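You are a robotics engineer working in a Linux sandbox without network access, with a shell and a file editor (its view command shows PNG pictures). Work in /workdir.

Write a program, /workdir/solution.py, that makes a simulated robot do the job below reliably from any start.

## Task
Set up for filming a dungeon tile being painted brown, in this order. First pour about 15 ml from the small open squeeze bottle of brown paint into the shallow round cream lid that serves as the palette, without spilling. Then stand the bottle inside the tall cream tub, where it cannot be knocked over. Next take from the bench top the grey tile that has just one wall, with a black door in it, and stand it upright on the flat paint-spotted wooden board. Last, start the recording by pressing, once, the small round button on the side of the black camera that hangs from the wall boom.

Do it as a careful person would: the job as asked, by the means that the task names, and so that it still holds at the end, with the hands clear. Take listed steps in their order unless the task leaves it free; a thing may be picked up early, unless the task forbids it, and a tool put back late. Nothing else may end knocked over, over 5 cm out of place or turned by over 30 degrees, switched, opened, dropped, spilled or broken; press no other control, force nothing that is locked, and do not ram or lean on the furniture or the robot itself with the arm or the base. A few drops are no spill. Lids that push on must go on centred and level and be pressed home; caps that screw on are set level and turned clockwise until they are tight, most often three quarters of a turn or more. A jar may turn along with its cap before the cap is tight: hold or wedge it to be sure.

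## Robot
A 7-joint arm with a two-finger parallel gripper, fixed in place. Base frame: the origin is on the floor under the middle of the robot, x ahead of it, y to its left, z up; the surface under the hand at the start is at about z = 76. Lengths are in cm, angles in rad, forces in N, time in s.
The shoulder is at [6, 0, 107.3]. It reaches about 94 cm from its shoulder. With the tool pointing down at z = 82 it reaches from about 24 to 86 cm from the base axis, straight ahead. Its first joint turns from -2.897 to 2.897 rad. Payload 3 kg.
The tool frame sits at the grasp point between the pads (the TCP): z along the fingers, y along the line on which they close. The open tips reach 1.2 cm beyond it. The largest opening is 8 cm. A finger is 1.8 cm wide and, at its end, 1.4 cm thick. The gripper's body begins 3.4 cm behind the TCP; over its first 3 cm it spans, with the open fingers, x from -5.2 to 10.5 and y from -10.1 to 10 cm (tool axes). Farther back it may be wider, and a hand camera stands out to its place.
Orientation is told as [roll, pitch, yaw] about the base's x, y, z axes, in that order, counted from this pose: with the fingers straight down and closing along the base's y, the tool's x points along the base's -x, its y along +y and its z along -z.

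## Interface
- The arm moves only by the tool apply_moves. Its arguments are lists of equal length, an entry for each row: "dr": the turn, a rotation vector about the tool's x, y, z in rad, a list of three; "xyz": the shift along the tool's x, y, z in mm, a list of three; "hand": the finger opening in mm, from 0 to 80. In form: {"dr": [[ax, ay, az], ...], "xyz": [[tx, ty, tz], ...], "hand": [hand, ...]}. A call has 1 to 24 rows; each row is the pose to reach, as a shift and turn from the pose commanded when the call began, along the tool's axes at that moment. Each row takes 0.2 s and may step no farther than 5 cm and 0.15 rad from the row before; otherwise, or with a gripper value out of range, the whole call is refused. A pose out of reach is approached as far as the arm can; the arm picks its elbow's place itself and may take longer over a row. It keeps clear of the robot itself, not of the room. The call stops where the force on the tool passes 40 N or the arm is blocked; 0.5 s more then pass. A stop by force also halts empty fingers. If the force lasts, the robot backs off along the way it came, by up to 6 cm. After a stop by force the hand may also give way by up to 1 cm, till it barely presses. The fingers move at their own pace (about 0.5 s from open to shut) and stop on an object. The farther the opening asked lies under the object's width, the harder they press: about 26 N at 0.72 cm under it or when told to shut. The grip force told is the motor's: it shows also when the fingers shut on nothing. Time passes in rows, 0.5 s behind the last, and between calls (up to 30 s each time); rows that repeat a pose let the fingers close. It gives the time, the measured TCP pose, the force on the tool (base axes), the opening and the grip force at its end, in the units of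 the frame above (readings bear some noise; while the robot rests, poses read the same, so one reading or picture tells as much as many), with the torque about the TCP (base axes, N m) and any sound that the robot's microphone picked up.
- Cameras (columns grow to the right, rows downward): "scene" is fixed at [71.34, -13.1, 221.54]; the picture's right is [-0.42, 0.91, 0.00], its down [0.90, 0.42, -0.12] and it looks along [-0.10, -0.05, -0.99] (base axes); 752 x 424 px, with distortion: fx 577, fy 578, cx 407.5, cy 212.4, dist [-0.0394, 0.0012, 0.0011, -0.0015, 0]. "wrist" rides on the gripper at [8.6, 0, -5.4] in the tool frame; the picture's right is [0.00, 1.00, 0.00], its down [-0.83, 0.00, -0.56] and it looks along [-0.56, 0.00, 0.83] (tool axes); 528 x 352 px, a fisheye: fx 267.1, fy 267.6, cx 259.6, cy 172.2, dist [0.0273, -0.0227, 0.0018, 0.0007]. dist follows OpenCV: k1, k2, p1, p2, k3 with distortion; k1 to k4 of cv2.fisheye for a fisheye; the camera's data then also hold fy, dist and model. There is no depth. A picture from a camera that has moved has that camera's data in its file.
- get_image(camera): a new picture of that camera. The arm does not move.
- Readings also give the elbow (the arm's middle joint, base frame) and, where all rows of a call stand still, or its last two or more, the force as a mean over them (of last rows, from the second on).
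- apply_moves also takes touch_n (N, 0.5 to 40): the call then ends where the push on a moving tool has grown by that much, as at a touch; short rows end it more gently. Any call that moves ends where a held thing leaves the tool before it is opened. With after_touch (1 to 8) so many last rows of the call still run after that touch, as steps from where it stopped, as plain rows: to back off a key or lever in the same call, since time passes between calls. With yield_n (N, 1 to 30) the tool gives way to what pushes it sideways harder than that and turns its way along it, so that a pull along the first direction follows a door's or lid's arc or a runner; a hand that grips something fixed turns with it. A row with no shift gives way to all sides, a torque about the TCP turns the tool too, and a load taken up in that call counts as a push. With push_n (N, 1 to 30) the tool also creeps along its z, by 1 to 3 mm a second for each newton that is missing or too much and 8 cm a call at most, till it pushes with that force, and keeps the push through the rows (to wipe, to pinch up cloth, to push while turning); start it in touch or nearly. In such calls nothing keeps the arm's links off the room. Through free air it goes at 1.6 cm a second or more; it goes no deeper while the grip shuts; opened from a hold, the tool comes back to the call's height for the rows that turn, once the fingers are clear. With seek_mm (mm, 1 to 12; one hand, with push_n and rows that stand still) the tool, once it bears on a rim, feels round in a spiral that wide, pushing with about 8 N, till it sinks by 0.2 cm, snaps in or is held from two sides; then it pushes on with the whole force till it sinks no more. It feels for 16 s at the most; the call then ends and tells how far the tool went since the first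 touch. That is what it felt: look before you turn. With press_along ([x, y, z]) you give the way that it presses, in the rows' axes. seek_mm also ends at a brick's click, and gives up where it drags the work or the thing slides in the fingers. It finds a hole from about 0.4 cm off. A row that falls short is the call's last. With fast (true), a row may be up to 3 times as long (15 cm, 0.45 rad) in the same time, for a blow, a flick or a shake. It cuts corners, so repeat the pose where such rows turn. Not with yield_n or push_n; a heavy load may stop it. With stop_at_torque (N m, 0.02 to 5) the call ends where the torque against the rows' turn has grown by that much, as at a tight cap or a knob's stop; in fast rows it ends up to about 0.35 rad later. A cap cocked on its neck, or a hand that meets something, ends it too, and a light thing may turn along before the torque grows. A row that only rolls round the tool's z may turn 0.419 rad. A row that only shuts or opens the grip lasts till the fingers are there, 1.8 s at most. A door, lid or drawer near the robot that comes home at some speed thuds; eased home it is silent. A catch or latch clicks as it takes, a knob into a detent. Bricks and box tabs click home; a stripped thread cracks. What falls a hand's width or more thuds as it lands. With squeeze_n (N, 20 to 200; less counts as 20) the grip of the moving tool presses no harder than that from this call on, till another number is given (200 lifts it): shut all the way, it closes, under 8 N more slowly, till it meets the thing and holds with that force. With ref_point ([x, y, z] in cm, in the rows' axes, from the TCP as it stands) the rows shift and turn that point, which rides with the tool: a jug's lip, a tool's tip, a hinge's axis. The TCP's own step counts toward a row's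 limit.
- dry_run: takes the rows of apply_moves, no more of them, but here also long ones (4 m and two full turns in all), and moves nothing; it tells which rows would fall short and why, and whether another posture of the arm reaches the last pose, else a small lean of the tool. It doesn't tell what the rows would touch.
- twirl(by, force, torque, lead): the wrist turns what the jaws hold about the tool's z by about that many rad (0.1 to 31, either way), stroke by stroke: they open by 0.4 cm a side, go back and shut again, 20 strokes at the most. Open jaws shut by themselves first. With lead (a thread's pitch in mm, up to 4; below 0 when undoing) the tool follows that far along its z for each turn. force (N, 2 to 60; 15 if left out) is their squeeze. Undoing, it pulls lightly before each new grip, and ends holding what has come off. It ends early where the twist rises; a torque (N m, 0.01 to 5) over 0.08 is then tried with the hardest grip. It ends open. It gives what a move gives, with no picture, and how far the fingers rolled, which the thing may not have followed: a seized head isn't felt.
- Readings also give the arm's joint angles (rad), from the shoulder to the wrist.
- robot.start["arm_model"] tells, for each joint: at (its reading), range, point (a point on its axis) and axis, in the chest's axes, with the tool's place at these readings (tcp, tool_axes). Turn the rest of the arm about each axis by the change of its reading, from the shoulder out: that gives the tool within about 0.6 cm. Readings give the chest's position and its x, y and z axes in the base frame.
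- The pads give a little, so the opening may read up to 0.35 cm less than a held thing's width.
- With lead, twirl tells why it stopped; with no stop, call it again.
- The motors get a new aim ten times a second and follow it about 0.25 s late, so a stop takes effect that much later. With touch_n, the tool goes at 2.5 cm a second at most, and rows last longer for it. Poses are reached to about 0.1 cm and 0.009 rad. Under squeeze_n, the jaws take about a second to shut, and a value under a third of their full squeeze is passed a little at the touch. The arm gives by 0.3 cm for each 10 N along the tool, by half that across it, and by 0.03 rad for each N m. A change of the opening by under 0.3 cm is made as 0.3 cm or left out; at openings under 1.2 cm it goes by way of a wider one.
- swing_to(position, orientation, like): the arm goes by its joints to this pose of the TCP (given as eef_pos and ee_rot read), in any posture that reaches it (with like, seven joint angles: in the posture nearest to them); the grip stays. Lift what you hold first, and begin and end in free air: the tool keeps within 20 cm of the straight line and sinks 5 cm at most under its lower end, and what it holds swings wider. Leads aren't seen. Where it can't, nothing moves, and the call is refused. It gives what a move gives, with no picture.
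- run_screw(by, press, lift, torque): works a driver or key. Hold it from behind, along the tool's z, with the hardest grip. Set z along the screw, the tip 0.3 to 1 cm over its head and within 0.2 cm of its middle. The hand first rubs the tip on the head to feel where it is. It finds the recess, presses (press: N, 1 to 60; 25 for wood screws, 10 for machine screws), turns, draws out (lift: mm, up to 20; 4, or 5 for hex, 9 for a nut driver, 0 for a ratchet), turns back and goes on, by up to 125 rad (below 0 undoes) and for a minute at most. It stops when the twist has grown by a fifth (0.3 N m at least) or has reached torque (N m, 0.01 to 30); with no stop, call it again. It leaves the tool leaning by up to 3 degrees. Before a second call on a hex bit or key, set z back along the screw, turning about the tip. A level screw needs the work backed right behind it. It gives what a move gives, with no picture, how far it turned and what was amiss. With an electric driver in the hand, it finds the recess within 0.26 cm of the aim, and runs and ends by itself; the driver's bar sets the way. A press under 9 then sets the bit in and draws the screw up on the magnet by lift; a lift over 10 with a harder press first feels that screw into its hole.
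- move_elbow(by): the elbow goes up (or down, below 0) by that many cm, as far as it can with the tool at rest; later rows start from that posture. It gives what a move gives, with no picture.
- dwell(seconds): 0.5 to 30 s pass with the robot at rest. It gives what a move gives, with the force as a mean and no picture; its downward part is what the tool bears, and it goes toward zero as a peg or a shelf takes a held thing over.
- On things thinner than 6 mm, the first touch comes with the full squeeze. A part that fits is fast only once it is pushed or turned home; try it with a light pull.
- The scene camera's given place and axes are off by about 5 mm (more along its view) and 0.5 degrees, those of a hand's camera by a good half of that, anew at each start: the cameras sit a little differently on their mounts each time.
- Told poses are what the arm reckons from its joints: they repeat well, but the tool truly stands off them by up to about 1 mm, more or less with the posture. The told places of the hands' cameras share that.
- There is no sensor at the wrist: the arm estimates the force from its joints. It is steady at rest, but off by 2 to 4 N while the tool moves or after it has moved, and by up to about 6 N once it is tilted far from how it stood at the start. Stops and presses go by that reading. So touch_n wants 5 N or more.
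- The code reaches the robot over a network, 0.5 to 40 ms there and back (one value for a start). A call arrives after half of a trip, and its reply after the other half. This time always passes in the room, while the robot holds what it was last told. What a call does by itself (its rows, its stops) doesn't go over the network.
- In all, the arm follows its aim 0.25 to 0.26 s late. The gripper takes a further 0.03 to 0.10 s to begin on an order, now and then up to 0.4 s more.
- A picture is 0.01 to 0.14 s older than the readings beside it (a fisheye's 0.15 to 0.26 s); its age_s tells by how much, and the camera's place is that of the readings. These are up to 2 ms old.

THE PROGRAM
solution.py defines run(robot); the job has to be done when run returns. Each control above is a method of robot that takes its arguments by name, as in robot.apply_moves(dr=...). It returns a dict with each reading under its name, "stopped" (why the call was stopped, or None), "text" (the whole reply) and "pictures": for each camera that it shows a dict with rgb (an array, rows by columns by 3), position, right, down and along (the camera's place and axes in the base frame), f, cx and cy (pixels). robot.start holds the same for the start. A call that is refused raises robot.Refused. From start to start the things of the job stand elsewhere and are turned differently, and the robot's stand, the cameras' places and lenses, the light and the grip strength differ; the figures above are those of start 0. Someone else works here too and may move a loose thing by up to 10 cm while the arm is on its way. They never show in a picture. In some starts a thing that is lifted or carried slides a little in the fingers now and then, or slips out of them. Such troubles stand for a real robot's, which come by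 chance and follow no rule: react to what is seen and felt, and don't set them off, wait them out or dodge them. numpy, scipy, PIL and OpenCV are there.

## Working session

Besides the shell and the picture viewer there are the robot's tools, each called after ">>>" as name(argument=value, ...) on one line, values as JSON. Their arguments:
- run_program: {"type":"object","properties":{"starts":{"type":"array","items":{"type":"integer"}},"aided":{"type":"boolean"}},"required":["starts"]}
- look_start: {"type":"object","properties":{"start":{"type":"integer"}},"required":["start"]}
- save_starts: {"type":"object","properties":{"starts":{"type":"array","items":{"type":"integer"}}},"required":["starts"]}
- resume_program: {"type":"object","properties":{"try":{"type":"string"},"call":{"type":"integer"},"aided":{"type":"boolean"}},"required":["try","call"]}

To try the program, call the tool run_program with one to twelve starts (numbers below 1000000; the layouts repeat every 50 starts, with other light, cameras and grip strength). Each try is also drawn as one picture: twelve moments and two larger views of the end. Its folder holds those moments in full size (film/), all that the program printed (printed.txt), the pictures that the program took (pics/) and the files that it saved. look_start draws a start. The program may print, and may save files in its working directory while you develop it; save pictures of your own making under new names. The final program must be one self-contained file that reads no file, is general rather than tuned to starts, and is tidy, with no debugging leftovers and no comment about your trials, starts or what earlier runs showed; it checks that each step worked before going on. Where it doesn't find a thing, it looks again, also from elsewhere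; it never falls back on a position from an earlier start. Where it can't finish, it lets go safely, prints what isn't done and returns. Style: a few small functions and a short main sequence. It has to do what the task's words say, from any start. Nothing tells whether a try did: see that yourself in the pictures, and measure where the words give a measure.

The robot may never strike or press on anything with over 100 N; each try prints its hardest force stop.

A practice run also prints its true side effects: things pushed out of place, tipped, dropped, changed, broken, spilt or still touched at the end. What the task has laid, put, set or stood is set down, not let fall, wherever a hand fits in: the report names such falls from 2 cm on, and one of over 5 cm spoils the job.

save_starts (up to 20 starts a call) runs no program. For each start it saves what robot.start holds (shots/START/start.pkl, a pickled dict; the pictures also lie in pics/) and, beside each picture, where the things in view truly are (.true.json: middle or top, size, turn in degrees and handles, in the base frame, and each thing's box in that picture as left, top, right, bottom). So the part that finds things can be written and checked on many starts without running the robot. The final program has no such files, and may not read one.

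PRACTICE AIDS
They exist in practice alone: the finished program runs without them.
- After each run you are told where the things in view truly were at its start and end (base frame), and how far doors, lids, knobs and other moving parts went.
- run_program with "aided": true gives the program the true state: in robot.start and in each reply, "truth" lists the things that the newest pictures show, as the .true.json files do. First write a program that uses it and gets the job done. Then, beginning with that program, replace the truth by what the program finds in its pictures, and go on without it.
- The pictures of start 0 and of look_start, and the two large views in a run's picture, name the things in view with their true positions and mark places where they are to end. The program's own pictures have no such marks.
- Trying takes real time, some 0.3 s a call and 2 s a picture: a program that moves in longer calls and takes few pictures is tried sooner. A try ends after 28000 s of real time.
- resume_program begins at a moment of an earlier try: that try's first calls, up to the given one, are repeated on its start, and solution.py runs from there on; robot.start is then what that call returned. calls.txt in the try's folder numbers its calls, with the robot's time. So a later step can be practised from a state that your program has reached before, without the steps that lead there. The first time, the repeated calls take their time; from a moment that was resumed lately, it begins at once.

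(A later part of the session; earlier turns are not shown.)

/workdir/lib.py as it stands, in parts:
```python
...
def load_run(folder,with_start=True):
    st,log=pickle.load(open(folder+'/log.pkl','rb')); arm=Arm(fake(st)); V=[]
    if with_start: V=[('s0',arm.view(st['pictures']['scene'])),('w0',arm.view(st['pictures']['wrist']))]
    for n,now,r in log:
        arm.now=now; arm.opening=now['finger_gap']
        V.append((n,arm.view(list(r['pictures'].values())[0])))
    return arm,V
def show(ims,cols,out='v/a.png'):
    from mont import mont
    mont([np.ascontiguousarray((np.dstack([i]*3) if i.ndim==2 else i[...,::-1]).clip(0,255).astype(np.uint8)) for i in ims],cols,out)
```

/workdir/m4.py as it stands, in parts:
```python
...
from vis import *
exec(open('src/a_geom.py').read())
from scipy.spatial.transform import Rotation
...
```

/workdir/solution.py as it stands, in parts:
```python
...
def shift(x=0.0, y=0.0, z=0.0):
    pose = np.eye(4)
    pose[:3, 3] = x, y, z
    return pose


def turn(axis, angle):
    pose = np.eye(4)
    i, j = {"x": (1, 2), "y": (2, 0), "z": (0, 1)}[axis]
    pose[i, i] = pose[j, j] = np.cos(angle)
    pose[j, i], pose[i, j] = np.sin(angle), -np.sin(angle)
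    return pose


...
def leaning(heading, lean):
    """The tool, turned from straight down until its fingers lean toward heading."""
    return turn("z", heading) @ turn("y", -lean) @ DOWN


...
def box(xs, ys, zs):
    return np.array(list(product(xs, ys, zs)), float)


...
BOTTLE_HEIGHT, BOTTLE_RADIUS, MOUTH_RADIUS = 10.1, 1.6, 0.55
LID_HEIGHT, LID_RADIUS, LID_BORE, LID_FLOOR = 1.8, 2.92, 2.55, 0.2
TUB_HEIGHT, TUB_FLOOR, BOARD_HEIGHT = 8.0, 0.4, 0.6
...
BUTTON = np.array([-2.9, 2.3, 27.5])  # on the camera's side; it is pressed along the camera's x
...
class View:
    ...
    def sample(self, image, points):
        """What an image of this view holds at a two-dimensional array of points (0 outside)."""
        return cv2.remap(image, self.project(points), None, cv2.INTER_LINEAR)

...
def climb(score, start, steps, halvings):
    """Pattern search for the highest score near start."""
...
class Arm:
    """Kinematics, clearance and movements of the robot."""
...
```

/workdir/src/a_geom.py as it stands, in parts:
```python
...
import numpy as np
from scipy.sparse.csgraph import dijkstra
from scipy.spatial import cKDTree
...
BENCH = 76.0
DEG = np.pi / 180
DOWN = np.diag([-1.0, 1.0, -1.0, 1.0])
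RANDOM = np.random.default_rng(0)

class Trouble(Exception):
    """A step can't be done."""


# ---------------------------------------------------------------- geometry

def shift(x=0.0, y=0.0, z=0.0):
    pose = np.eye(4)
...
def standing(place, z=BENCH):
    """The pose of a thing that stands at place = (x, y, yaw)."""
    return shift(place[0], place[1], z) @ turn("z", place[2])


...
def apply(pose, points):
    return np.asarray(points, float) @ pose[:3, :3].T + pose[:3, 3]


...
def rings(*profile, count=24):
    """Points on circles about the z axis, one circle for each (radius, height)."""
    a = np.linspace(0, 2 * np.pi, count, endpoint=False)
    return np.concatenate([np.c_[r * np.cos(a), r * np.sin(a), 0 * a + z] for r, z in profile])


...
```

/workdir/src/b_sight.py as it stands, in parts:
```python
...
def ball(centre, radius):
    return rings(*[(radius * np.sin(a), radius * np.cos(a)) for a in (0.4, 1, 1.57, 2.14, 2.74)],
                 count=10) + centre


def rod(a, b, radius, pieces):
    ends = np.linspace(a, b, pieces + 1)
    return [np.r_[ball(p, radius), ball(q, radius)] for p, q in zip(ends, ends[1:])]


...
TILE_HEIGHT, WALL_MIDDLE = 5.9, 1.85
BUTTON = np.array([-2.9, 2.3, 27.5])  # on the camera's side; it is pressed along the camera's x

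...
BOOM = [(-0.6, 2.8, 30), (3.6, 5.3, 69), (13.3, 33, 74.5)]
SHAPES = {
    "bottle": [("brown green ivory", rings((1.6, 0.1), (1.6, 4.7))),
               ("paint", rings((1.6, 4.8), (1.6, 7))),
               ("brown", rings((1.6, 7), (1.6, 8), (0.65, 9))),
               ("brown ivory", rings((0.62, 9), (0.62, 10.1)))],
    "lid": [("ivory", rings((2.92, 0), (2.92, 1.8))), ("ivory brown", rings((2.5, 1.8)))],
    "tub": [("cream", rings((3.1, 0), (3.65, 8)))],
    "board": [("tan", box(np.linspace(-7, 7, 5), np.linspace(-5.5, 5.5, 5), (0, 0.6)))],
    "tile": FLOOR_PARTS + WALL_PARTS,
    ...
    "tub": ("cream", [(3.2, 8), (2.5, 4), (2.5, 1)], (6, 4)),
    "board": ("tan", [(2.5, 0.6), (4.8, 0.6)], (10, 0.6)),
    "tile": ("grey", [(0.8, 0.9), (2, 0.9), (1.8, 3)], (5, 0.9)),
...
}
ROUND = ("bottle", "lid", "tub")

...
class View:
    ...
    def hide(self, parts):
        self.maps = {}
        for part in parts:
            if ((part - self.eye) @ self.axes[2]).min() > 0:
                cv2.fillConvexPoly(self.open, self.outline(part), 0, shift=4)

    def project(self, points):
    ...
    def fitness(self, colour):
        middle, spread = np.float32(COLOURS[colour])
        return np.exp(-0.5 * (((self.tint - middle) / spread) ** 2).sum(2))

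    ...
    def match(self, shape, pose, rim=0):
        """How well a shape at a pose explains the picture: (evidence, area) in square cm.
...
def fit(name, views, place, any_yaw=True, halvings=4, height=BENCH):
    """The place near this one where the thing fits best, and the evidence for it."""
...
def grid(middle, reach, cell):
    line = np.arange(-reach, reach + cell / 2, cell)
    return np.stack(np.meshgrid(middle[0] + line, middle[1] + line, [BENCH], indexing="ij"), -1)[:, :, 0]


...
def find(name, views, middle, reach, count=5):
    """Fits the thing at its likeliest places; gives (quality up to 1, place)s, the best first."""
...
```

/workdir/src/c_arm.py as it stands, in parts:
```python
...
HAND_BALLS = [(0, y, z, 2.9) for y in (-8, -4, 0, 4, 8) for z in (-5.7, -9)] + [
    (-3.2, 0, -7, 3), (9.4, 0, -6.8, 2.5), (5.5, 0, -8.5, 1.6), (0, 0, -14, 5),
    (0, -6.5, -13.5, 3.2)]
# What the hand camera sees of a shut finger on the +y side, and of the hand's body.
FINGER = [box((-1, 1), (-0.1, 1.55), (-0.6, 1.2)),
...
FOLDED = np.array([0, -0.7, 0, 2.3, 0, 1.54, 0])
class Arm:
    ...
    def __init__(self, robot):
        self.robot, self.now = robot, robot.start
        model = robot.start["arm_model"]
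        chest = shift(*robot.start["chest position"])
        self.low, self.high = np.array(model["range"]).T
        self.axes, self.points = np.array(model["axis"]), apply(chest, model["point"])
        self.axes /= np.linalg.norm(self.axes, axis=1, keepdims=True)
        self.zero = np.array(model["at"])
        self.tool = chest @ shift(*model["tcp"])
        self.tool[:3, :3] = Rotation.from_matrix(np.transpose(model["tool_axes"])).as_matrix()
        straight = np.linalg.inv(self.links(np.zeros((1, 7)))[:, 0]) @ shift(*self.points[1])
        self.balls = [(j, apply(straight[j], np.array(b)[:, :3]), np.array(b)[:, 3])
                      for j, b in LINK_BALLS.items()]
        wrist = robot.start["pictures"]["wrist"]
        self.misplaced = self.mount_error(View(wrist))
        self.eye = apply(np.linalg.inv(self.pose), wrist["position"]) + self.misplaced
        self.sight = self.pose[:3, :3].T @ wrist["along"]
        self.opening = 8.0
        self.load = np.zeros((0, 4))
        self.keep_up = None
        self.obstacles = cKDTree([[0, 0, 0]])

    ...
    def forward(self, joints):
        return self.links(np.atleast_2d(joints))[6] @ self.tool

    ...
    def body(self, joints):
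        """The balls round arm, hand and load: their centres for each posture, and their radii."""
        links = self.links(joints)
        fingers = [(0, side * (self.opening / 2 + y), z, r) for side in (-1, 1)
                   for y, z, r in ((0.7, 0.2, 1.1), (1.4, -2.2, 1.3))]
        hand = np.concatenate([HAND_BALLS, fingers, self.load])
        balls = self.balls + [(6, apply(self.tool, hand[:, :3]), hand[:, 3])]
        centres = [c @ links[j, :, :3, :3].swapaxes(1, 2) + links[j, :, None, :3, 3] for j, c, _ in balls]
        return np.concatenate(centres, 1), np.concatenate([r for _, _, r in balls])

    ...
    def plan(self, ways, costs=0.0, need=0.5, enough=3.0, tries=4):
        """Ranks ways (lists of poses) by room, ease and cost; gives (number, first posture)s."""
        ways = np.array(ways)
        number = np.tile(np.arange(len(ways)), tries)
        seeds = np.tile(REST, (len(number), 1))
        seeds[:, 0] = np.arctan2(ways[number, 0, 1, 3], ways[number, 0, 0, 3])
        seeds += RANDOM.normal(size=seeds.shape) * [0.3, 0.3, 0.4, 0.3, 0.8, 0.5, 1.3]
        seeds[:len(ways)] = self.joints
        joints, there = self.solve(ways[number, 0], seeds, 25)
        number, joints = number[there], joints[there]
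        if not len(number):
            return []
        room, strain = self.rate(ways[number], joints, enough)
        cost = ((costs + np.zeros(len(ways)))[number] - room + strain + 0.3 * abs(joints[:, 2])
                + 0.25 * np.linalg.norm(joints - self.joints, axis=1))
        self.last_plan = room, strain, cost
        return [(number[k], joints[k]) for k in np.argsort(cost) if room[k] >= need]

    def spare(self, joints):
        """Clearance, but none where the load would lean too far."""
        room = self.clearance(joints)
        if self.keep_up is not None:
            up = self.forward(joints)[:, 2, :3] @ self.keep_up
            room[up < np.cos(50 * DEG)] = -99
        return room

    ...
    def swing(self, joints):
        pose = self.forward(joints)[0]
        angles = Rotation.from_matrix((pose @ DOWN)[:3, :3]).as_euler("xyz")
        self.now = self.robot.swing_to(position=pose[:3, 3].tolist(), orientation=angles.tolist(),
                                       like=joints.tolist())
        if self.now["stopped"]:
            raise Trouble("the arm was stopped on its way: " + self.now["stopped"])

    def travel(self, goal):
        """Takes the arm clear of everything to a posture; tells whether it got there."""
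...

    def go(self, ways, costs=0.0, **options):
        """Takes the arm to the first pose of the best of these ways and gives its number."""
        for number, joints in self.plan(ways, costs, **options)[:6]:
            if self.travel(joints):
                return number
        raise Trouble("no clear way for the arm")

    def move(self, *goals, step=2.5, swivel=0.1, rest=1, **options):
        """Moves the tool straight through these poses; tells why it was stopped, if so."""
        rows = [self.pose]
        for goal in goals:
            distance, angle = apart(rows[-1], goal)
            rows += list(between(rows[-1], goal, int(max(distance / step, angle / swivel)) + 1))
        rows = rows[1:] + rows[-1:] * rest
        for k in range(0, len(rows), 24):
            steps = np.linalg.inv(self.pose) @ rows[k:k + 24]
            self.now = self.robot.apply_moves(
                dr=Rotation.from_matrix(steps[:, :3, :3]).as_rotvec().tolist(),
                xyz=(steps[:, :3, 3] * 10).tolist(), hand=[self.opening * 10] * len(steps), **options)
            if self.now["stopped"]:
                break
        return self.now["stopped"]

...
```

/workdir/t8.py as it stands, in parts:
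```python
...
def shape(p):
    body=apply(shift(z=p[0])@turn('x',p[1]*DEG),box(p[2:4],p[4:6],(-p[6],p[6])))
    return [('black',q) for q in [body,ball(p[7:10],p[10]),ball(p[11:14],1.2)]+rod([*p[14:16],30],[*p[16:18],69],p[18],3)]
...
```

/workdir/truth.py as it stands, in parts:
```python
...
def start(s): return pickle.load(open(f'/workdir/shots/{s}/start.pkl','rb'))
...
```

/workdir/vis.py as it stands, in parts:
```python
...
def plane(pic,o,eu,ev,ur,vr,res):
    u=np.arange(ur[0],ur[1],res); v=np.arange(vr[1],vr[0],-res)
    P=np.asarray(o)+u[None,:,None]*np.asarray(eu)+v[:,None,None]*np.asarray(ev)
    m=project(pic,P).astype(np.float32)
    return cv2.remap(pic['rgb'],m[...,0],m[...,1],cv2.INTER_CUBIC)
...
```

```bash
cd /workdir && python3 - <<'E'
s=open('src/b_sight.py').read()
s=s.replace('''    "board": [("tan"''','''    "cup": [("black", rings((2.6, 0), (3.1, 5)))],
    "board": [("tan"''')
s=s.replace('''    "board": ("tan",''','''    "cup": ("black", [(0.5, 3), (2, 3)], (5.5, 3)),
    "board": ("tan",''')
s=s.replace('ROUND = ("bottle", "lid", "tub")','ROUND = ("bottle", "lid", "tub", "cup")')
open('src/b_sight.py','w').write(s)

s=open('src/c_arm.py').read()
s=s.replace('''(-3.2, 0, -7, 3), (9.4''','''(-3.2, 0, -7, 3), (-4, 0, -5, 1.6), (9.4''')
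s=s.replace('''        self.load = np.zeros((0, 4))
        self.keep_up = None
''','''        self.held, self.grip = None, None  # what is in the hand, and the tool's pose in its frame
''')
s=s.replace('''        fingers = [(0, side * (self.opening / 2 + y), z, r) for side in (-1, 1)
                   for y, z, r in ((0.7, 0.2, 1.1), (1.4, -2.2, 1.3))]
        hand = np.concatenate([HAND_BALLS, fingers, self.load])
''','''        hand = np.array(HAND_BALLS + [(0, side * (self.now["finger_gap"] / 2 + y), z, r) for side in (-1, 1)
                                      for y, z, r in ((0.7, 0.2, 1.1), (1.8, -2.2, 1.3))])
        if self.held:
            load = np.array(LOAD_BALLS[self.held])
            hand = np.r_[hand, np.c_[apply(np.linalg.inv(self.grip), load[:, :3]), load[:, 3]]]
''')
s=s.replace('''# What the hand camera sees''','''LOAD_BALLS = {"bottle": [(0, 0, z, 1.9) for z in (1.2, 3.2, 5.2, 7.2)] + [(0, 0, 9.5, 0.9)],
              "tile": [(x, y, 1.2, 1.9) for x in (-1.3, 1.3) for y in (-1.3, 1.3)]
              + [(WALL_MIDDLE, y, 4.5, 1.6) for y in (-1.4, 1.4)]}
# What the hand camera sees''')
s=s.replace('''but none where the load would lean too far''','''but none where a held thing would lean too far''')
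s=s.replace('''        if self.keep_up is not None:
            up = self.forward(joints)[:, 2, :3] @ self.keep_up
            room[up < np.cos(50 * DEG)] = -99''','''        if self.held:
            room[self.forward(joints)[:, 2, :3] @ self.grip[2, :3] < np.cos(45 * DEG)] = -99''')
old=s[s.index('    def go(self'):s.index('    def move(self')]
s=s.replace(old,'')
s=s.replace('''        if self.now["stopped"]:
            raise Trouble("the arm was stopped on its way: " + self.now["stopped"])
''','''        self.check_hold()
        if self.now["stopped"]:
            raise Trouble("the arm was stopped on its way: " + self.now["stopped"])

    def check_hold(self):
        if self.held and abs(self.now["finger_gap"] - WIDTHS[self.held]) > 0.6:
            raise Slip(f"the {self.held} slipped")
''')
s=s.replace('''            if self.now["stopped"]:
                break
        return self.now["stopped"]
''','''            self.check_hold()
            if self.now["stopped"]:
                break
        return self.now["stopped"]

    def open(self, opening):
        self.held, self.opening = None, opening
        self.move(self.pose, rest=3, squeeze_n=20)
''')
s=s.replace("        self.last_plan = room, strain, cost\n","        self.last_plan = number, room, strain, cost\n")
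open('src/c_arm.py','w').write(s)

s=open('src/a_geom.py').read()
s=s.replace('''    """A step can't be done."""
''','''    """A step can't be done."""


class Slip(Trouble):
    """What was held has left the fingers."""
''')
open('src/a_geom.py','w').write(s)
s=open('src/b_sight.py').read()
s=s.replace('BUTTON = np','WIDTHS = {"bottle": 3.15, "tile": 1.4}  # between the pads\nBUTTON = np')
open('src/b_sight.py','w').write(s)
E
cat > src/d_scene.py <<'E'

# ---------------------------------------------------------------- the bench

def solid(parts):
    """Points that fill these convex parts."""
    share = np.linspace(0, 1, 13)[:, None, None, None]
    points = np.concatenate([(p[:, None] * share + p * (1 - share)).reshape(-1, 3) for p in parts])
    return np.unique((points * 2).round(), axis=0) / 2


THINGS = {"board": 7.5, "bottle": 1.6, "lid": 2.9, "tub": 3.7, "tile": 3.2}  # with their radii
SOLIDS = {name: solid([points for _, points in SHAPES[name]]) for name in THINGS}
SOLIDS["camera"] = solid([points for _, points in SHAPES["camera"][:3]]
                         + rod((-0.5, 2, 31), BOOM[1], 2, 3) + rod(*BOOM[1:], 2.5, 2))
CLEAR_CUP = solid([rings((2.8, 0), (4, 10))])  # only the dark water in it shows


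class Scene:
    """Where the things of the job stand, and how high all else on the bench reaches."""

    def __init__(self, arm):
        self.arm, self.places, self.cups = arm, {}, []
        self.cells = grid((0, 0), 115, 1.0)
        self.levels = np.arange(0, 42, 1.5)
        self.heights = np.where(np.linalg.norm(self.cells[..., :2], axis=2) > 33, 42.0, 0.0)
        self.drift = np.zeros(3)
        above = arm.robot.start["pictures"]["scene"]
        self.middle = above["position"] + np.multiply(
            above["along"], (BENCH - above["position"][2]) / above["along"][2])

    def carve(self, view):
        """Wherever the view goes through to the mat or the floor, nothing stands that high."""
        free = cv2.medianBlur(np.uint8((view.fitness("mat") + view.fitness("floor")) * view.open > 0.08), 5)
        free = np.pad(cv2.erode(free, cv2.getStructuringElement(cv2.MORPH_ELLIPSE, (5, 5))), 1)
        for level in self.levels:
            rows, columns = np.nonzero(self.heights > level)
            pixels = view.project(self.cells[rows, columns] + (0, 0, level)) + 1.5
            u, v = np.clip(pixels, 0, np.array(free.shape[::-1]) - 1).astype(int).T
            self.heights[rows[free[v, u] > 0], columns[free[v, u] > 0]] = level

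    def unblock(self, view):
        """Leaves out of a view what the boom and the thing in the hand hide."""
        arm = self.arm
        poses = {"camera": standing(self.places["camera"])}
        if arm.held:
            poses[arm.held] = arm.pose @ np.linalg.inv(arm.grip)
        view.hide([apply(pose, (points[:, None] + ball(0, 0.3)[::7]).reshape(-1, 3))
                   for name, pose in poses.items() for _, points in SHAPES[name]])
        return view

    def look(self, camera="wrist"):
        view = self.arm.look(camera)
        if camera == "scene":
            view.eye = view.eye + self.drift
        self.carve(view)
        return view

    def avoid(self, but=None):
        """Tells the arm what to keep clear of."""
        full = self.levels + 0.1 < self.heights[..., None]
        full[..., 0] = False
        rows, columns, levels = np.nonzero(full & ~binary_erosion(full, border_value=1))
        points = [self.cells[rows, columns] + self.levels[levels, None] * (0, 0, 1)]
        points += [apply(standing(place), CLEAR_CUP) for place in self.cups]
        points += [apply(standing(place), SOLIDS[name]) for name, place in self.places.items()
                   if name not in (but, self.arm.held)]
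        self.arm.obstacles = cKDTree(np.concatenate(points))

    def go(self, ways, costs=0.0, but=None, **options):
        """Takes the arm to the first pose of the best of these ways and gives its number.

        The ways themselves may come close to the thing named in but."""
        self.avoid(but)
        ranked = self.arm.plan(ways, costs, **options)
        self.avoid()
        for number, joints in ranked[:8]:
            if self.arm.travel(joints):
                return number
        raise Trouble("no clear way for the arm")

    def spot(self, name, views, middle, reach):
        """Notes the thing's place if these views show it within reach of middle."""
        found = find(name, views, middle, reach)
        good = bool(found) and found[0][0] > 0.25
        if good:
            self.places[name] = found[0][1]
        return good

    def survey(self):
        """Looks over the bench from the folded arm, from more sides until all is found."""
        arm, hand, above = self.arm, [], []
        ahead = np.arctan2(self.middle[1], self.middle[0] - 6)
        here = np.clip(arm.joints[0] - ahead, -0.4, 0.4)
        for sides in ([here, np.copysign(0.75, here), -np.copysign(0.75, here)], [-0.3, 0.3], [1.1, -1.1]):
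            for side in sides:
                arm.travel(FOLDED + [np.clip(ahead + side, -2.4, 1.65), 0, 0, 0, 0, 0, 0.65 * side])
                hand.append(arm.look())
                above.append(arm.look("scene"))
                if len(hand) == 1 and self.spot("camera", hand + above, self.middle, 70):
                    arm.obstacles = cKDTree(apply(standing(self.places["camera"]), SOLIDS["camera"]))
            if self.take_stock(hand, above[-2:]):
                return
        raise Trouble("not found: " + ", ".join(sorted({"camera", *THINGS} - set(self.places))))

    def take_stock(self, hand, above):
        """Finds all things and obstacles in these views; tells whether nothing is missing."""
        views, self.places = hand + above, {}
        if not (self.spot("camera", views, self.middle, 70)
                and self.spot("board", [self.unblock(view) for view in views], self.middle, 70)):
            return False
        by_hand, from_above = (fit("board", some, self.places["board"], False)[0] for some in (hand, above))
        drift = np.clip(by_hand - from_above, -2.5, 2.5) * (1, 1, 0)
        self.drift += drift
        for view in above:
            view.eye = view.eye + drift
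        if not all([self.spot(name, views, self.middle, 70) for name in ("camera", *THINGS)[1:]]):
            return False
        self.cups = [place for quality, place in find("cup", views, self.middle, 70, 8) if quality > 0.2]
        for view in views:
            self.carve(view)
        for name, radius in THINGS.items():
            self.heights[np.linalg.norm(self.cells[..., :2] - self.places[name][:2], axis=2) < radius + 2] = 0
        return True

    def gaze(self, name, distances=(26, 32, 40), shun=None):
        """Brings the hand camera to look at a thing, past what is held; gives its heading."""
        target = (*self.places[name][:2], BENCH + 3)
        options = list(product(HEADINGS, (40 * DEG, 55 * DEG, 70 * DEG), distances,
                               (-0.6, 0.6) if self.arm.held else (0,)))
        costs = [abs(dip - 1) * 3 + distance / 6 + (0 if shun is None else 4 * np.cos(heading - shun))
                 for heading, dip, distance, _ in options]
        ways = [[self.arm.gaze(target, *option)] for option in options]
        return options[self.go(ways, costs, need=2, tries=2)][0]

    def search(self, name):
        """Looks for a thing that isn't where it was, from one side after another."""
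        views, heading = [], None
        for reach in (14, 20, 35):
            heading = self.gaze(name, (30 + reach / 2, 40 + reach / 2), heading)
            views += [self.unblock(self.look(camera)) for camera in ("wrist", "scene")]
            if self.spot(name, views, self.places[name], reach):
                return
        raise Trouble(f"the {name} isn't to be found")

    def confirm(self, name, view=None):
        """Measures a thing from where the hand is, or searches; tells whether it has stayed put."""
        view, old = self.unblock(view or self.look()), self.places[name]
        place = fit(name, [view], old, any_yaw=False)[0]
        votes, area = view.match(SHAPES[name], standing(place))
        if votes < 0.45 * area + 1 or np.linalg.norm((place - old) * (1, 1, 4)) > 1.8:
            self.search(name)
            return False
        self.places[name] = place
        return True

    def reach(self, name, way, options, costs, **limits):
        """Goes to the head of the best way(pose of the thing, *option); gives that option."""
        for _ in range(4):
            ways = [way(standing(self.places[name]), *option) for option in options]
            option = options[self.go(ways, costs, but=name, **limits)]
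            if self.confirm(name):
                return option
        raise Trouble(f"the {name} doesn't stay in its place")
E
python3 - <<'E'
s=open('/workdir/src/a_geom.py').read()
s=s.replace('from scipy.sparse','from scipy.ndimage import binary_erosion\nfrom scipy.sparse')
s=s.replace('RANDOM = ','HEADINGS = np.arange(0, 360, 15) * DEG\nRANDOM = ')
open('/workdir/src/a_geom.py','w').write(s)
E
cat >> lib.py <<'E'
def offline_scene(s):
    f=sorted(glob.glob(f'runs/013_start{s}'))[-1]
    arm,V=load_run(f,False); sc=Scene(arm)
    ok=sc.take_stock([v for n,v in V[1::2]],[v for n,v in V[2::2]])
    return sc,ok,V
def height_picture(sc,half=55,k=5):
    c=sc.middle[:2].round().astype(int); H=np.pad(sc.heights,60)[c[0]+175-half:c[0]+175+half,c[1]+175-half:c[1]+175+half]
    im=cv2.applyColorMap((np.sqrt(H/42)*255).astype(np.uint8),cv2.COLORMAP_TURBO)[...,::-1]
    im=cv2.resize(np.ascontiguousarray(im),None,fx=k,fy=k,interpolation=0)
    P=lambda p:(int((p[1]-c[1]+half+.5)*k),int((p[0]-c[0]+half+.5)*k))
    for n,p in sc.places.items(): cv2.circle(im,P(p),int(THINGS.get(n,4)*k),(255,255,255),1); cv2.putText(im,n[:3],P(p),0,.4,(255,255,255))
    for p in sc.cups: cv2.circle(im,P(p),4*k,(255,0,255),1)
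    return im
E
cat > t12.py <<'E'
from lib import *
ims=[]
for s in (2,12,27):
    t=time.time(); sc,ok,V=offline_scene(s); print(s,ok,time.time()-t,sc.drift); t=time.time(); sc.avoid(); print(time.time()-t,sc.arm.obstacles.n)
    ims.append(height_picture(sc))
    ims.append(vis.plane(V[2][1].camera,sc.middle,[0,1,0],[-1,0,0],(-55,55),(-55,55),0.2))
show(ims[::2]+ims[1::2],3)
E
export OMP_NUM_THREADS=1 OPENBLAS_NUM_THREADS=1; time python3 t12.py
```

```text
2 True 13.089889764785767 [-0.6 -0.4  0. ]
0.031920433044433594 69011
12 True 14.980412006378174 [0.3  1.75 0.  ]
0.046503305435180664 83754
27 True 14.930049419403076 [0.3 0.  0. ]
0.04556703567504883 73956
real	0m44.975s
user	0m45.177s
sys	0m0.579s
```

View /workdir/v/a.png

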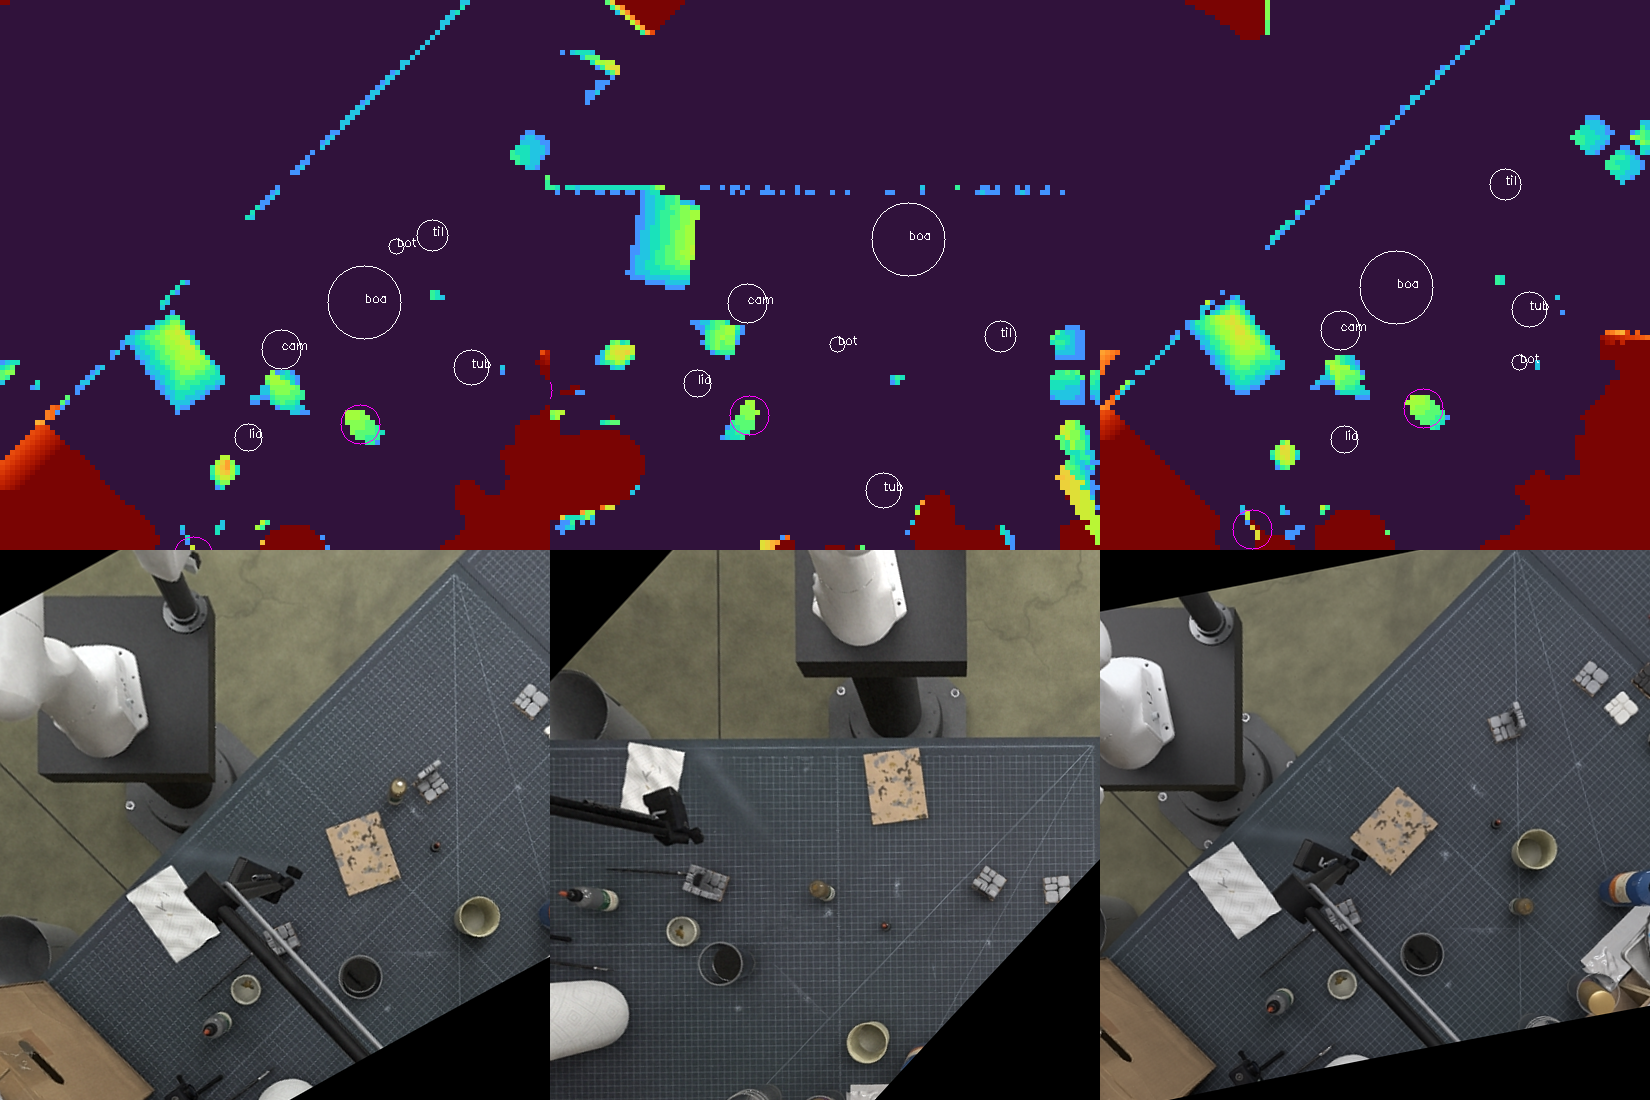

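```bash
cd /workdir && python3 - <<'E'
s=open('src/d_scene.py').read()
s=s.replace('''        free = cv2.medianBlur(np.uint8((view.fitness("mat") + view.fitness("floor")) * view.open > 0.08), 5)
        free = np.pad(cv2.erode(free, cv2''','''        free = (view.fitness("mat") + view.fitness("floor")) * view.open > 0.06 + view.fitness("black")
        free = np.pad(cv2.erode(cv2.medianBlur(np.uint8(free), 7), cv2''')
open('src/d_scene.py','w').write(s)
E
cat > src/e_job.py <<'E'

# ---------------------------------------------------------------- taking and setting down

def take(scene, name, grips, costs, opening):
    """Picks a thing up with the best of these grips (tool poses in the thing's frame)."""
    arm = scene.arm

    def way(thing, grip):
        return [thing @ grip @ shift(z=-back) for back in (11, 8, 5, 2.5, 0)] + [
            shift(z=up) @ thing @ grip for up in (3, 6)]

    for _ in range(4):
        arm.open(opening)
        grip, = scene.reach(name, way, [(grip,) for grip in grips], costs)
        arm.move(way(standing(scene.places[name]), grip)[2])
        if not scene.confirm(name):
            continue
        poses = way(standing(scene.places[name]), grip)
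        if not arm.move(poses[4], touch_n=10):
            arm.open(0)
            if abs(arm.now["finger_gap"] - WIDTHS[name]) < 0.4:
                arm.held, arm.grip = name, grip
                arm.move(poses[-1], step=1.5)
                return
            arm.open(opening)
        arm.move(poses[0])
        scene.search(name)
    raise Trouble(f"the {name} can't be gripped")


def refit_grip(scene, view):
    """Allows for a slide of the held thing in the fingers."""
    arm = scene.arm

    def grip(slide):
        return arm.grip @ shift(slide[0], 0, slide[1]) @ turn("y", slide[2])

    def score(slide):
        return view.match(SHAPES[arm.held], arm.pose @ np.linalg.inv(grip(slide)))[0]

    slide = climb(score, (0, 0, 0), (0.3, 0.3, 0.08), 5)[0]
    print("slide", slide.round(3), score(slide), score((0, 0, 0)))


def set_down(scene, goal, opening):
    """Lowers the held thing till it stands at the pose goal, lets go and draws the hand up."""
    arm, name = scene.arm, scene.arm.held
    tool = goal @ arm.grip
    touched = arm.move(shift(z=2.5) @ tool, touch_n=8) or arm.move(shift(z=-0.3) @ tool, step=0.25, touch_n=5)
    print("down", touched, (arm.pose - tool)[:3, 3].round(2), arm.now["force"])
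    arm.open(opening)
    scene.places[name] = np.array([goal[0, 3], goal[1, 3], np.arctan2(goal[1, 0], goal[0, 0])])
    arm.move(shift(z=4) @ tool, step=1)
    arm.move(shift(z=4) @ tool @ shift(z=-7))


# ---------------------------------------------------------------- pouring

# The ml that the bottle keeps at a tilt in degrees.
KEPT = {58: 58, 64: 56, 68: 54.3, 72: 51.7, 76: 47.5, 80: 40.3, 84: 30.6, 88: 20.6, 92: 11.2, 96: 4.1, 100: 1.5}
WANTED = 15.0


def beside(thing, heading, side, height):
    """A pose of the bottle from which the hand camera sees past it to the thing."""
    return shift(*thing[:3, 3]) @ turn("z", heading) @ shift(-6.5, 8 * side, height) @ turn("y", 35 * DEG)


def pouring(lid, heading, height, tilt):
    """The pose of the bottle that has its lip over the lid's middle at this tilt."""
    height = max(height, BOTTLE_HEIGHT * np.cos(tilt) + 1.05 * np.sin(tilt) + 2.5)
    return (shift(*lid[:3, 3]) @ turn("z", heading) @ shift(-0.2, 0, height) @ turn("y", tilt)
            @ shift(-MOUTH_RADIUS, 0, -BOTTLE_HEIGHT))


def gauge(view, place):
    """The ml in the lid, by how high the paint stands on its far wall."""
    away = np.arctan2(*(place[:2] - view.eye[:2])[::-1]) + np.linspace(-0.9, 0.9, 40)[:, None]
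    z = np.linspace(LID_FLOOR, LID_HEIGHT, 33)
    wall = np.stack(np.broadcast_arrays(LID_BORE * np.cos(away), LID_BORE * np.sin(away), z), -1)
    warmth = np.median(view.sample(view.tint, wall + (*place[:2], BENCH))[..., 1], 0)
    print(warmth[::2].round(2))
    return max(0.0, np.mean(np.clip((warmth - 0.42) / 0.2, 0, 1)) * 32.7 - 2)


def pour(scene):
    """Tilts the bottle a little farther each time, till the lid holds what is wanted."""
    arm = scene.arm

    def way(lid, heading, roll, height, side, above, tilts=(45, 57, 70, 82, 95)):
        poses = [beside(lid, heading, side, above)] + [pouring(lid, heading, height, t * DEG) for t in tilts]
        return [pose @ turn("z", roll) @ arm.grip for pose in poses]

    options = list(product(HEADINGS, (0, -0.3, 0.3), (4.4, 6.5), (-1, 1), (4.5, 9)))
    costs = [3 * abs(roll) + height + above / 4 for _, roll, height, _, above in options]
    option, kept = scene.reach("lid", way, options, costs, tries=2), max(KEPT.values())
    print("pour option", option)
    for _ in range(12):
        view = scene.look()
        refit_grip(scene, view)
        if not scene.confirm("lid", view):
            option = scene.reach("lid", way, options, costs, tries=2)
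            continue
        amount = gauge(view, scene.places["lid"])
        print("amount", round(amount, 1), "kept", round(kept, 1))
        if amount > WANTED - 1:
            return
        kept -= min(9, 0.9 * (WANTED - amount))
        tilt = np.interp(-kept, [-ml for ml in KEPT.values()], list(KEPT))
        poses = way(standing(scene.places["lid"]), *option, np.linspace(45, tilt, 5))
        arm.move(*poses[1:], swivel=0.06)
        arm.now = arm.robot.dwell(seconds=10)
        arm.move(*poses[-2::-1], swivel=0.06, rest=8)
    raise Trouble("the lid doesn't fill")


def stow_bottle(scene):
    arm = scene.arm

    def way(tub, heading, side):
        upright = shift(*tub[:3, 3]) @ turn("z", heading)
        return [beside(tub, heading, side, 11) @ arm.grip] + [
            upright @ shift(z=z) @ arm.grip for z in (10, 7, 3.5, TUB_FLOOR)]

    options = list(product(HEADINGS, (-1, 1)))
    option = scene.reach("tub", way, options, 0.0)
    arm.move(way(standing(scene.places["tub"]), *option)[1])
    print(scene.places["tub"])
    scene.confirm("tub")
    print(scene.places["tub"])
    set_down(scene, standing([*scene.places["tub"][:2], option[0]], BENCH + TUB_FLOOR), 2 * BOTTLE_RADIUS + 0.4)


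def move_tile(scene):
    arm = scene.arm
    leans = np.array([0, -15, 15, -30, -45, -60]) * DEG
    spots = list(product(HEADINGS, [0]))

    def way(board, heading, aside, grip=None):
        tool = board @ turn("z", heading) @ shift(aside, 0, BOARD_HEIGHT) @ (arm.grip if grip is None else grip)
        return [shift(z=z) @ tool for z in (9, 6, 3, 0)]

    grips = [shift(WALL_MIDDLE, 0, 4.8) @ leaning(side * np.pi / 2, lean) for lean in leans for side in (-1, 1)]
    scene.avoid("board")
    costs = []
    for grip, lean in zip(grips, np.repeat(leans, 2)):
        possible = arm.plan([way(standing(scene.places["board"]), *spot, grip) for spot in spots], need=2)
        costs.append(abs(lean) * 1.5 + (0 if len(possible) > 5 else 3 if possible else 30))
    take(scene, "tile", grips, costs, 4.5)
    heading, aside = scene.reach("board", way, spots, 0.0)
    refit_grip(scene, scene.look())
    goal = standing(scene.places["board"]) @ turn("z", heading) @ shift(aside, 0, BOARD_HEIGHT)
    arm.move(shift(z=6) @ goal @ arm.grip)
    set_down(scene, goal, 4.0)


# ---------------------------------------------------------------- the button

def find_button(views, camera):
    """The middle of the button's bright ring, in the camera's frame."""
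    circles = [apply(turn("y", np.pi / 2), rings((radius, 0), count=20)) for radius in (0.5, 0.2, 0.85)]

    def contrast(spots):
        total = 0
        for view in views:
            ring, inside, outside = [view.sample(view.light, apply(camera, np.reshape(spots, (-1, 1, 3)) + circle))
                                     for circle in circles]
            total += np.tanh(3 * (ring - np.maximum(inside, outside))).mean(1) / len(views)
        return total

    spots = BUTTON + box(np.linspace(-1.5, 1.5, 21), np.linspace(-1.5, 1.5, 25), np.linspace(-0.4, 0.4, 7))
    return climb(lambda spot: contrast(spot)[0], spots[np.argmax(contrast(spots))], [0.06] * 3, 3)


def press_button(scene):
    arm = scene.arm
    arm.open(0)

    def way(camera, button, heading, dip, spin, backs=(11, 8, 5, 2.5)):
        tool = leaning(heading, np.pi / 2 - dip) @ turn("z", spin)
        corners = apply(tool, box((-0.8, 0.8), (-1.3, 1.3), [1.1]))
        lead = corners[corners[:, 0] > corners[:, 0].max() - 0.05].mean(0)
        return [camera @ shift(*(button - lead)) @ shift(-back) @ tool for back in backs]

    options = list(product(np.array([15, 30, 45]) * DEG, np.array([0, 20, 40]) * DEG, HEADINGS[::3]))
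    costs = []
    for option in options:
        sight = apply(way(np.eye(4), np.zeros(3), *option)[1], arm.eye)
        costs.append(option[0] + option[1] + 8 * (1 + sight[0] / np.linalg.norm(sight)))
    camera = standing(scene.places["camera"])
    option = options[scene.go([way(camera, BUTTON, *option) for option in options], costs, need=0.3)]
    views = [scene.look()]
    arm.move(way(camera, BUTTON, *option)[2])
    views.append(scene.look())
    scene.places["camera"] = fit("camera", views, scene.places["camera"], any_yaw=False)[0]
    camera = standing(scene.places["camera"])
    button, contrast = find_button(views, camera)
    print("button", np.round(np.array(option) / DEG), button.round(2), contrast, apply(camera, button).round(2))
    near, home, clear = way(camera, button, *option, (1.0, -0.8, 11))
    arm.move(near)
    before = arm.now
    touched = arm.move(home, step=0.08, touch_n=6)
    print(touched, (np.linalg.inv(camera) @ arm.pose)[:3, 3] - (np.linalg.inv(camera) @ near)[:3, 3], before["force"], arm.now["text"])
    scene.look()
    arm.move(near, clear)
    print(arm.now["text"])
    scene.look()


# ---------------------------------------------------------------- the job

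def run(robot):
    scene = Scene(Arm(robot))
    scene.survey()
    grips = [turn("z", heading) @ shift(z=8.0) @ leaning(0, 40 * DEG) for heading in HEADINGS]
    scene.places["bottle"][2] = 0
    take(scene, "bottle", grips, 0.0, 8)
    scene.arm.grip = shift(z=8.0) @ leaning(0, 40 * DEG)
    pour(scene)
    stow_bottle(scene)
    move_tile(scene)
    press_button(scene)
E
cat > dev_log.py <<'E'

# ---- development wrapper: logs every call
import pickle,time,traceback,sys
_run=run
class _Rec:
    def __init__(s,robot): s.r=robot; s.start=robot.start; s.Refused=robot.Refused; s.log=[]; s.now=robot.start; s.seen={}; s.note(robot.start)
    def note(s,r):
        for t in r.get('truth',[]):
            c=np.array(t['centre']); o=s.seen.get(t['name'])
            if o is not None and np.linalg.norm(c-o)>0.25 and not any(k in t['name'] and _S and _S[0].arm.held==n for k,n in (('stone paint bottle','bottle'),('single','tile'))):
                print('  TRUTH moved',t['name'],o,c,'tilt',t.get('tilt'),'call',len(s.log))
            s.seen[t['name']]=c
    def __getattr__(s,n):
        def f(**k):
            st=[x.name for x in traceback.extract_stack()[:-1] if x.filename.endswith('solution.py')]
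            try: r=getattr(s.r,n)(**k)
            except s.Refused as e: print('  REFUSED',n,e); raise
            if n!='get_image':
                s.now=r
                if r['stopped']: print('  stopped call',len(s.log)+1,st[2:],r['stopped'])
                if 'sound' in r['text'].lower() or r.get('sound'): print('  SOUND',len(s.log)+1,[l for l in r['text'].split('\n') if 'sound' in l.lower()])
            a=_S[0].arm if _S else None
            s.log.append(dict(call=n,args=k,stack=st,now=s.now,reply=r,held=a and a.held,grip=a and a.grip,places=dict(_S[0].places) if _S else {}))
            if n=='get_image': s.note(r)
            return r
        return f
_S=[]
_init=Scene.__init__
def _i(self,arm): _init(self,arm); _S.append(self)
Scene.__init__=_i
def run(robot):
    rec=_Rec(robot); t=time.process_time()
    try: _run(rec)
    except Exception: traceback.print_exc(limit=-4,file=sys.stdout)
    print('cpu',round(time.process_time()-t),'calls',len(rec.log))
    pickle.dump((robot.start,rec.log,_S and (_S[0].heights,_S[0].cups)),open('log.pkl','wb'))
E
cat > mk.sh <<'E'
cat src/[a-z]_*.py $1 > solution.py; python3 -m py_compile solution.py; wc -l solution.py
E
sh mk.sh dev_log.py
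```

```text
1002 solution.py
```

>>> run_program(starts=[0,24], aided=true)

```text
start 0: the program ran to its end; ended at 153 s after 81 calls; force stops 0; side effects: earth stone is still touched; picture: runs/014_start0/film.png
truly, at the start (base frame, cm): earth stone paint bottle middle [70.2, -23.4, 81.1], turned -121.0 degrees; palette lid middle [52.2, -46.6, 76.9], turned -87.0 degrees; cream mixing tub middle [90.1, -10.1, 80.0], turned 88.0 degrees; single doorway tile middle [59.2, 9.1, 78.9], turned -145.0 degrees; drying board middle [45.8, -31.4, 76.3], turned -12.0 degrees; overhead camera record key middle [61.3, -46.1, 103.5], slid to -0.0 (shut 0.0, open 0.2)
truly, at the end (base frame, cm): earth stone paint bottle middle [51.0, -10.3, 102.4], turned 100.0 degrees; palette lid middle [52.2, -46.6, 76.9], turned -87.0 degrees; cream mixing tub middle [90.1, -10.1, 80.0], turned 88.0 degrees; single doorway tile middle [59.2, 9.1, 78.9], turned -145.0 degrees; drying board middle [45.8, -31.4, 76.3], turned -12.0 degrees; earth stone paint bottle cap middle [75.0, -20.0, 77.9], turned -90.0 degrees; overhead camera middle [59.6, -49.0, 102.7], turned to -35.0 degrees (shut -35.0, open 35.0); grey floor tile middle [68.0, 14.0, 76.4], turned -85.0 degrees
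truly, parts that move: overhead camera record key slides from 0 (shut) to 2 (open) mm: -0 at the start, -0 to -0 on the way, -0 at the end; overhead camera turns from -35 (shut) to 35 (open) degrees: -35 at the start, -35 to -35 on the way, -35 at the end; tripod camera shutter key slides from 0 (shut) to 2 (open) mm: -0 at the start, -0 to -0 on the way, -0 at the end; camera boom turns from -12 (shut) to 75 (open) degrees: -12 at the start, -12 to -12 on the way, -12 at the end
pour option (np.float64(4.4505895925855405), 0.3, 4.4, -1, 4.5)
slide [ 1.388 -0.487 -0.27 ] 17.443726 15.109762
[0.29 0.29 0.3  0.3  0.3  0.28 0.27 0.27 0.28 0.3  0.31 0.31 0.31 0.3
 0.28 0.27 0.25]
amount 0.0 kept 58
slide [ 0.975 -0.525 -0.225] 16.874975 14.688114
[0.29 0.3  0.3  0.3  0.29 0.28 0.28 0.28 0.29 0.3  0.31 0.31 0.31 0.3
 0.28 0.26 0.24]
amount 0.0 kept 49
slide [ 1.125 -0.619 -0.24 ] 17.22572 15.091787
[0.29 0.3  0.3  0.3  0.29 0.28 0.27 0.27 0.28 0.3  0.31 0.31 0.31 0.3
 0.28 0.26 0.24]
amount 0.0 kept 40
slide [ 1.444 -0.525 -0.28 ] 17.67995 15.600325
Traceback (most recent call last):
  File "solution.py", line 999, in run
    try: _run(rec)
         ~~~~^^^^^
  File "solution.py", line 963, in run
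    pour(scene)
    ~~~~^^^^^^^
  File "solution.py", line 846, in pour
    option = scene.reach("lid", way, options, costs, tries=2)
  File "solution.py", line 744, in reach
    raise Trouble(f"the {name} doesn't stay in its place")
<run_path>.Trouble: the lid doesn't stay in its place
cpu 32 calls 81

start 24: the program ran to its end; ended at 52 s after 39 calls; force stops 0; side effects: none; picture: runs/014_start24/film.png
truly, at the start (base frame, cm): earth stone paint bottle middle [31.9, 56.2, 81.1], turned -120.0 degrees; palette lid middle [56.5, 41.5, 76.9], turned 133.0 degrees; cream mixing tub middle [73.0, 57.1, 80.0], turned 151.0 degrees; single doorway tile middle [51.6, 61.1, 78.9], turned -68.0 degrees; drying board middle [21.5, 42.9, 76.3], turned 13.0 degrees; overhead camera middle [55.6, 21.6, 102.7], turned to -35.0 degrees (shut -35.0, open 35.0)
truly, at the end (base frame, cm): earth stone paint bottle middle [31.9, 56.2, 81.1], turned -120.0 degrees; palette lid middle [56.5, 41.5, 76.9], turned 133.0 degrees; cream mixing tub middle [73.0, 57.1, 80.0], turned 151.0 degrees; single doorway tile middle [51.6, 61.1, 78.9], turned -68.0 degrees; drying board middle [21.5, 42.9, 76.3], turned 13.0 degrees; blue acrylic bottle cap middle [59.3, 76.8, 96.5], turned -62.0 degrees; earth stone paint bottle cap middle [46.0, 53.0, 77.9], turned -45.0 degrees; blue acrylic bottle middle [59.3, 76.8, 85.8], turned -62.0 degrees; black ink pot lid middle [29.3, 85.9, 79.9], turned -45.0 degrees; bare floor tile middle [23.0, 78.1, 76.3], turned -48.0 degrees; black ink pot middle [29.3, 85.9, 78.0], turned -45.0 degrees; black primer pot lid middle [35.4, 91.9, 79.9], turned -45.0 degrees; grey floor tile middle [17.0, 72.1, 76.4],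 turned -40.0 degrees; gold paint bottle middle [78.7, 68.6, 86.4], turned -9.0 degrees; black primer pot middle [35.4, 91.9, 78.0], turned -45.0 degrees; clear wrapping film middle [65.3, 83.7, 76.1], its own corners [[51.6, 91.7, 76.0], [73.3, 70.0, 76.0], [79.1, 75.7, 76.0], [57.3, 97.5, 76.1]], 100% lying open
truly, parts that move: overhead camera turns from -35 (shut) to 35 (open) degrees: -35 at the start, -35 to -35 on the way, -35 at the end; overhead camera record key slides from 0 (shut) to 2 (open) mm: -0 at the start, -0 to -0 on the way, -0 at the end
Traceback (most recent call last):
  File "solution.py", line 999, in run
    try: _run(rec)
         ~~~~^^^^^
  File "solution.py", line 961, in run
    take(scene, "bottle", grips, 0.0, 8)
    ~~~~^^^^^^^^^^^^^^^^^^^^^^^^^^^^^^^^
  File "solution.py", line 758, in take
    grip, = scene.reach(name, way, [(grip,) for grip in grips], costs)
            ~~~~~~~~~~~^^^^^^^^^^^^^^^^^^^^^^^^^^^^^^^^^^^^^^^^^^^^^^^
  File "solution.py", line 744, in reach
    raise Trouble(f"the {name} doesn't stay in its place")
<run_path>.Trouble: the bottle doesn't stay in its place
cpu 22 calls 39
```

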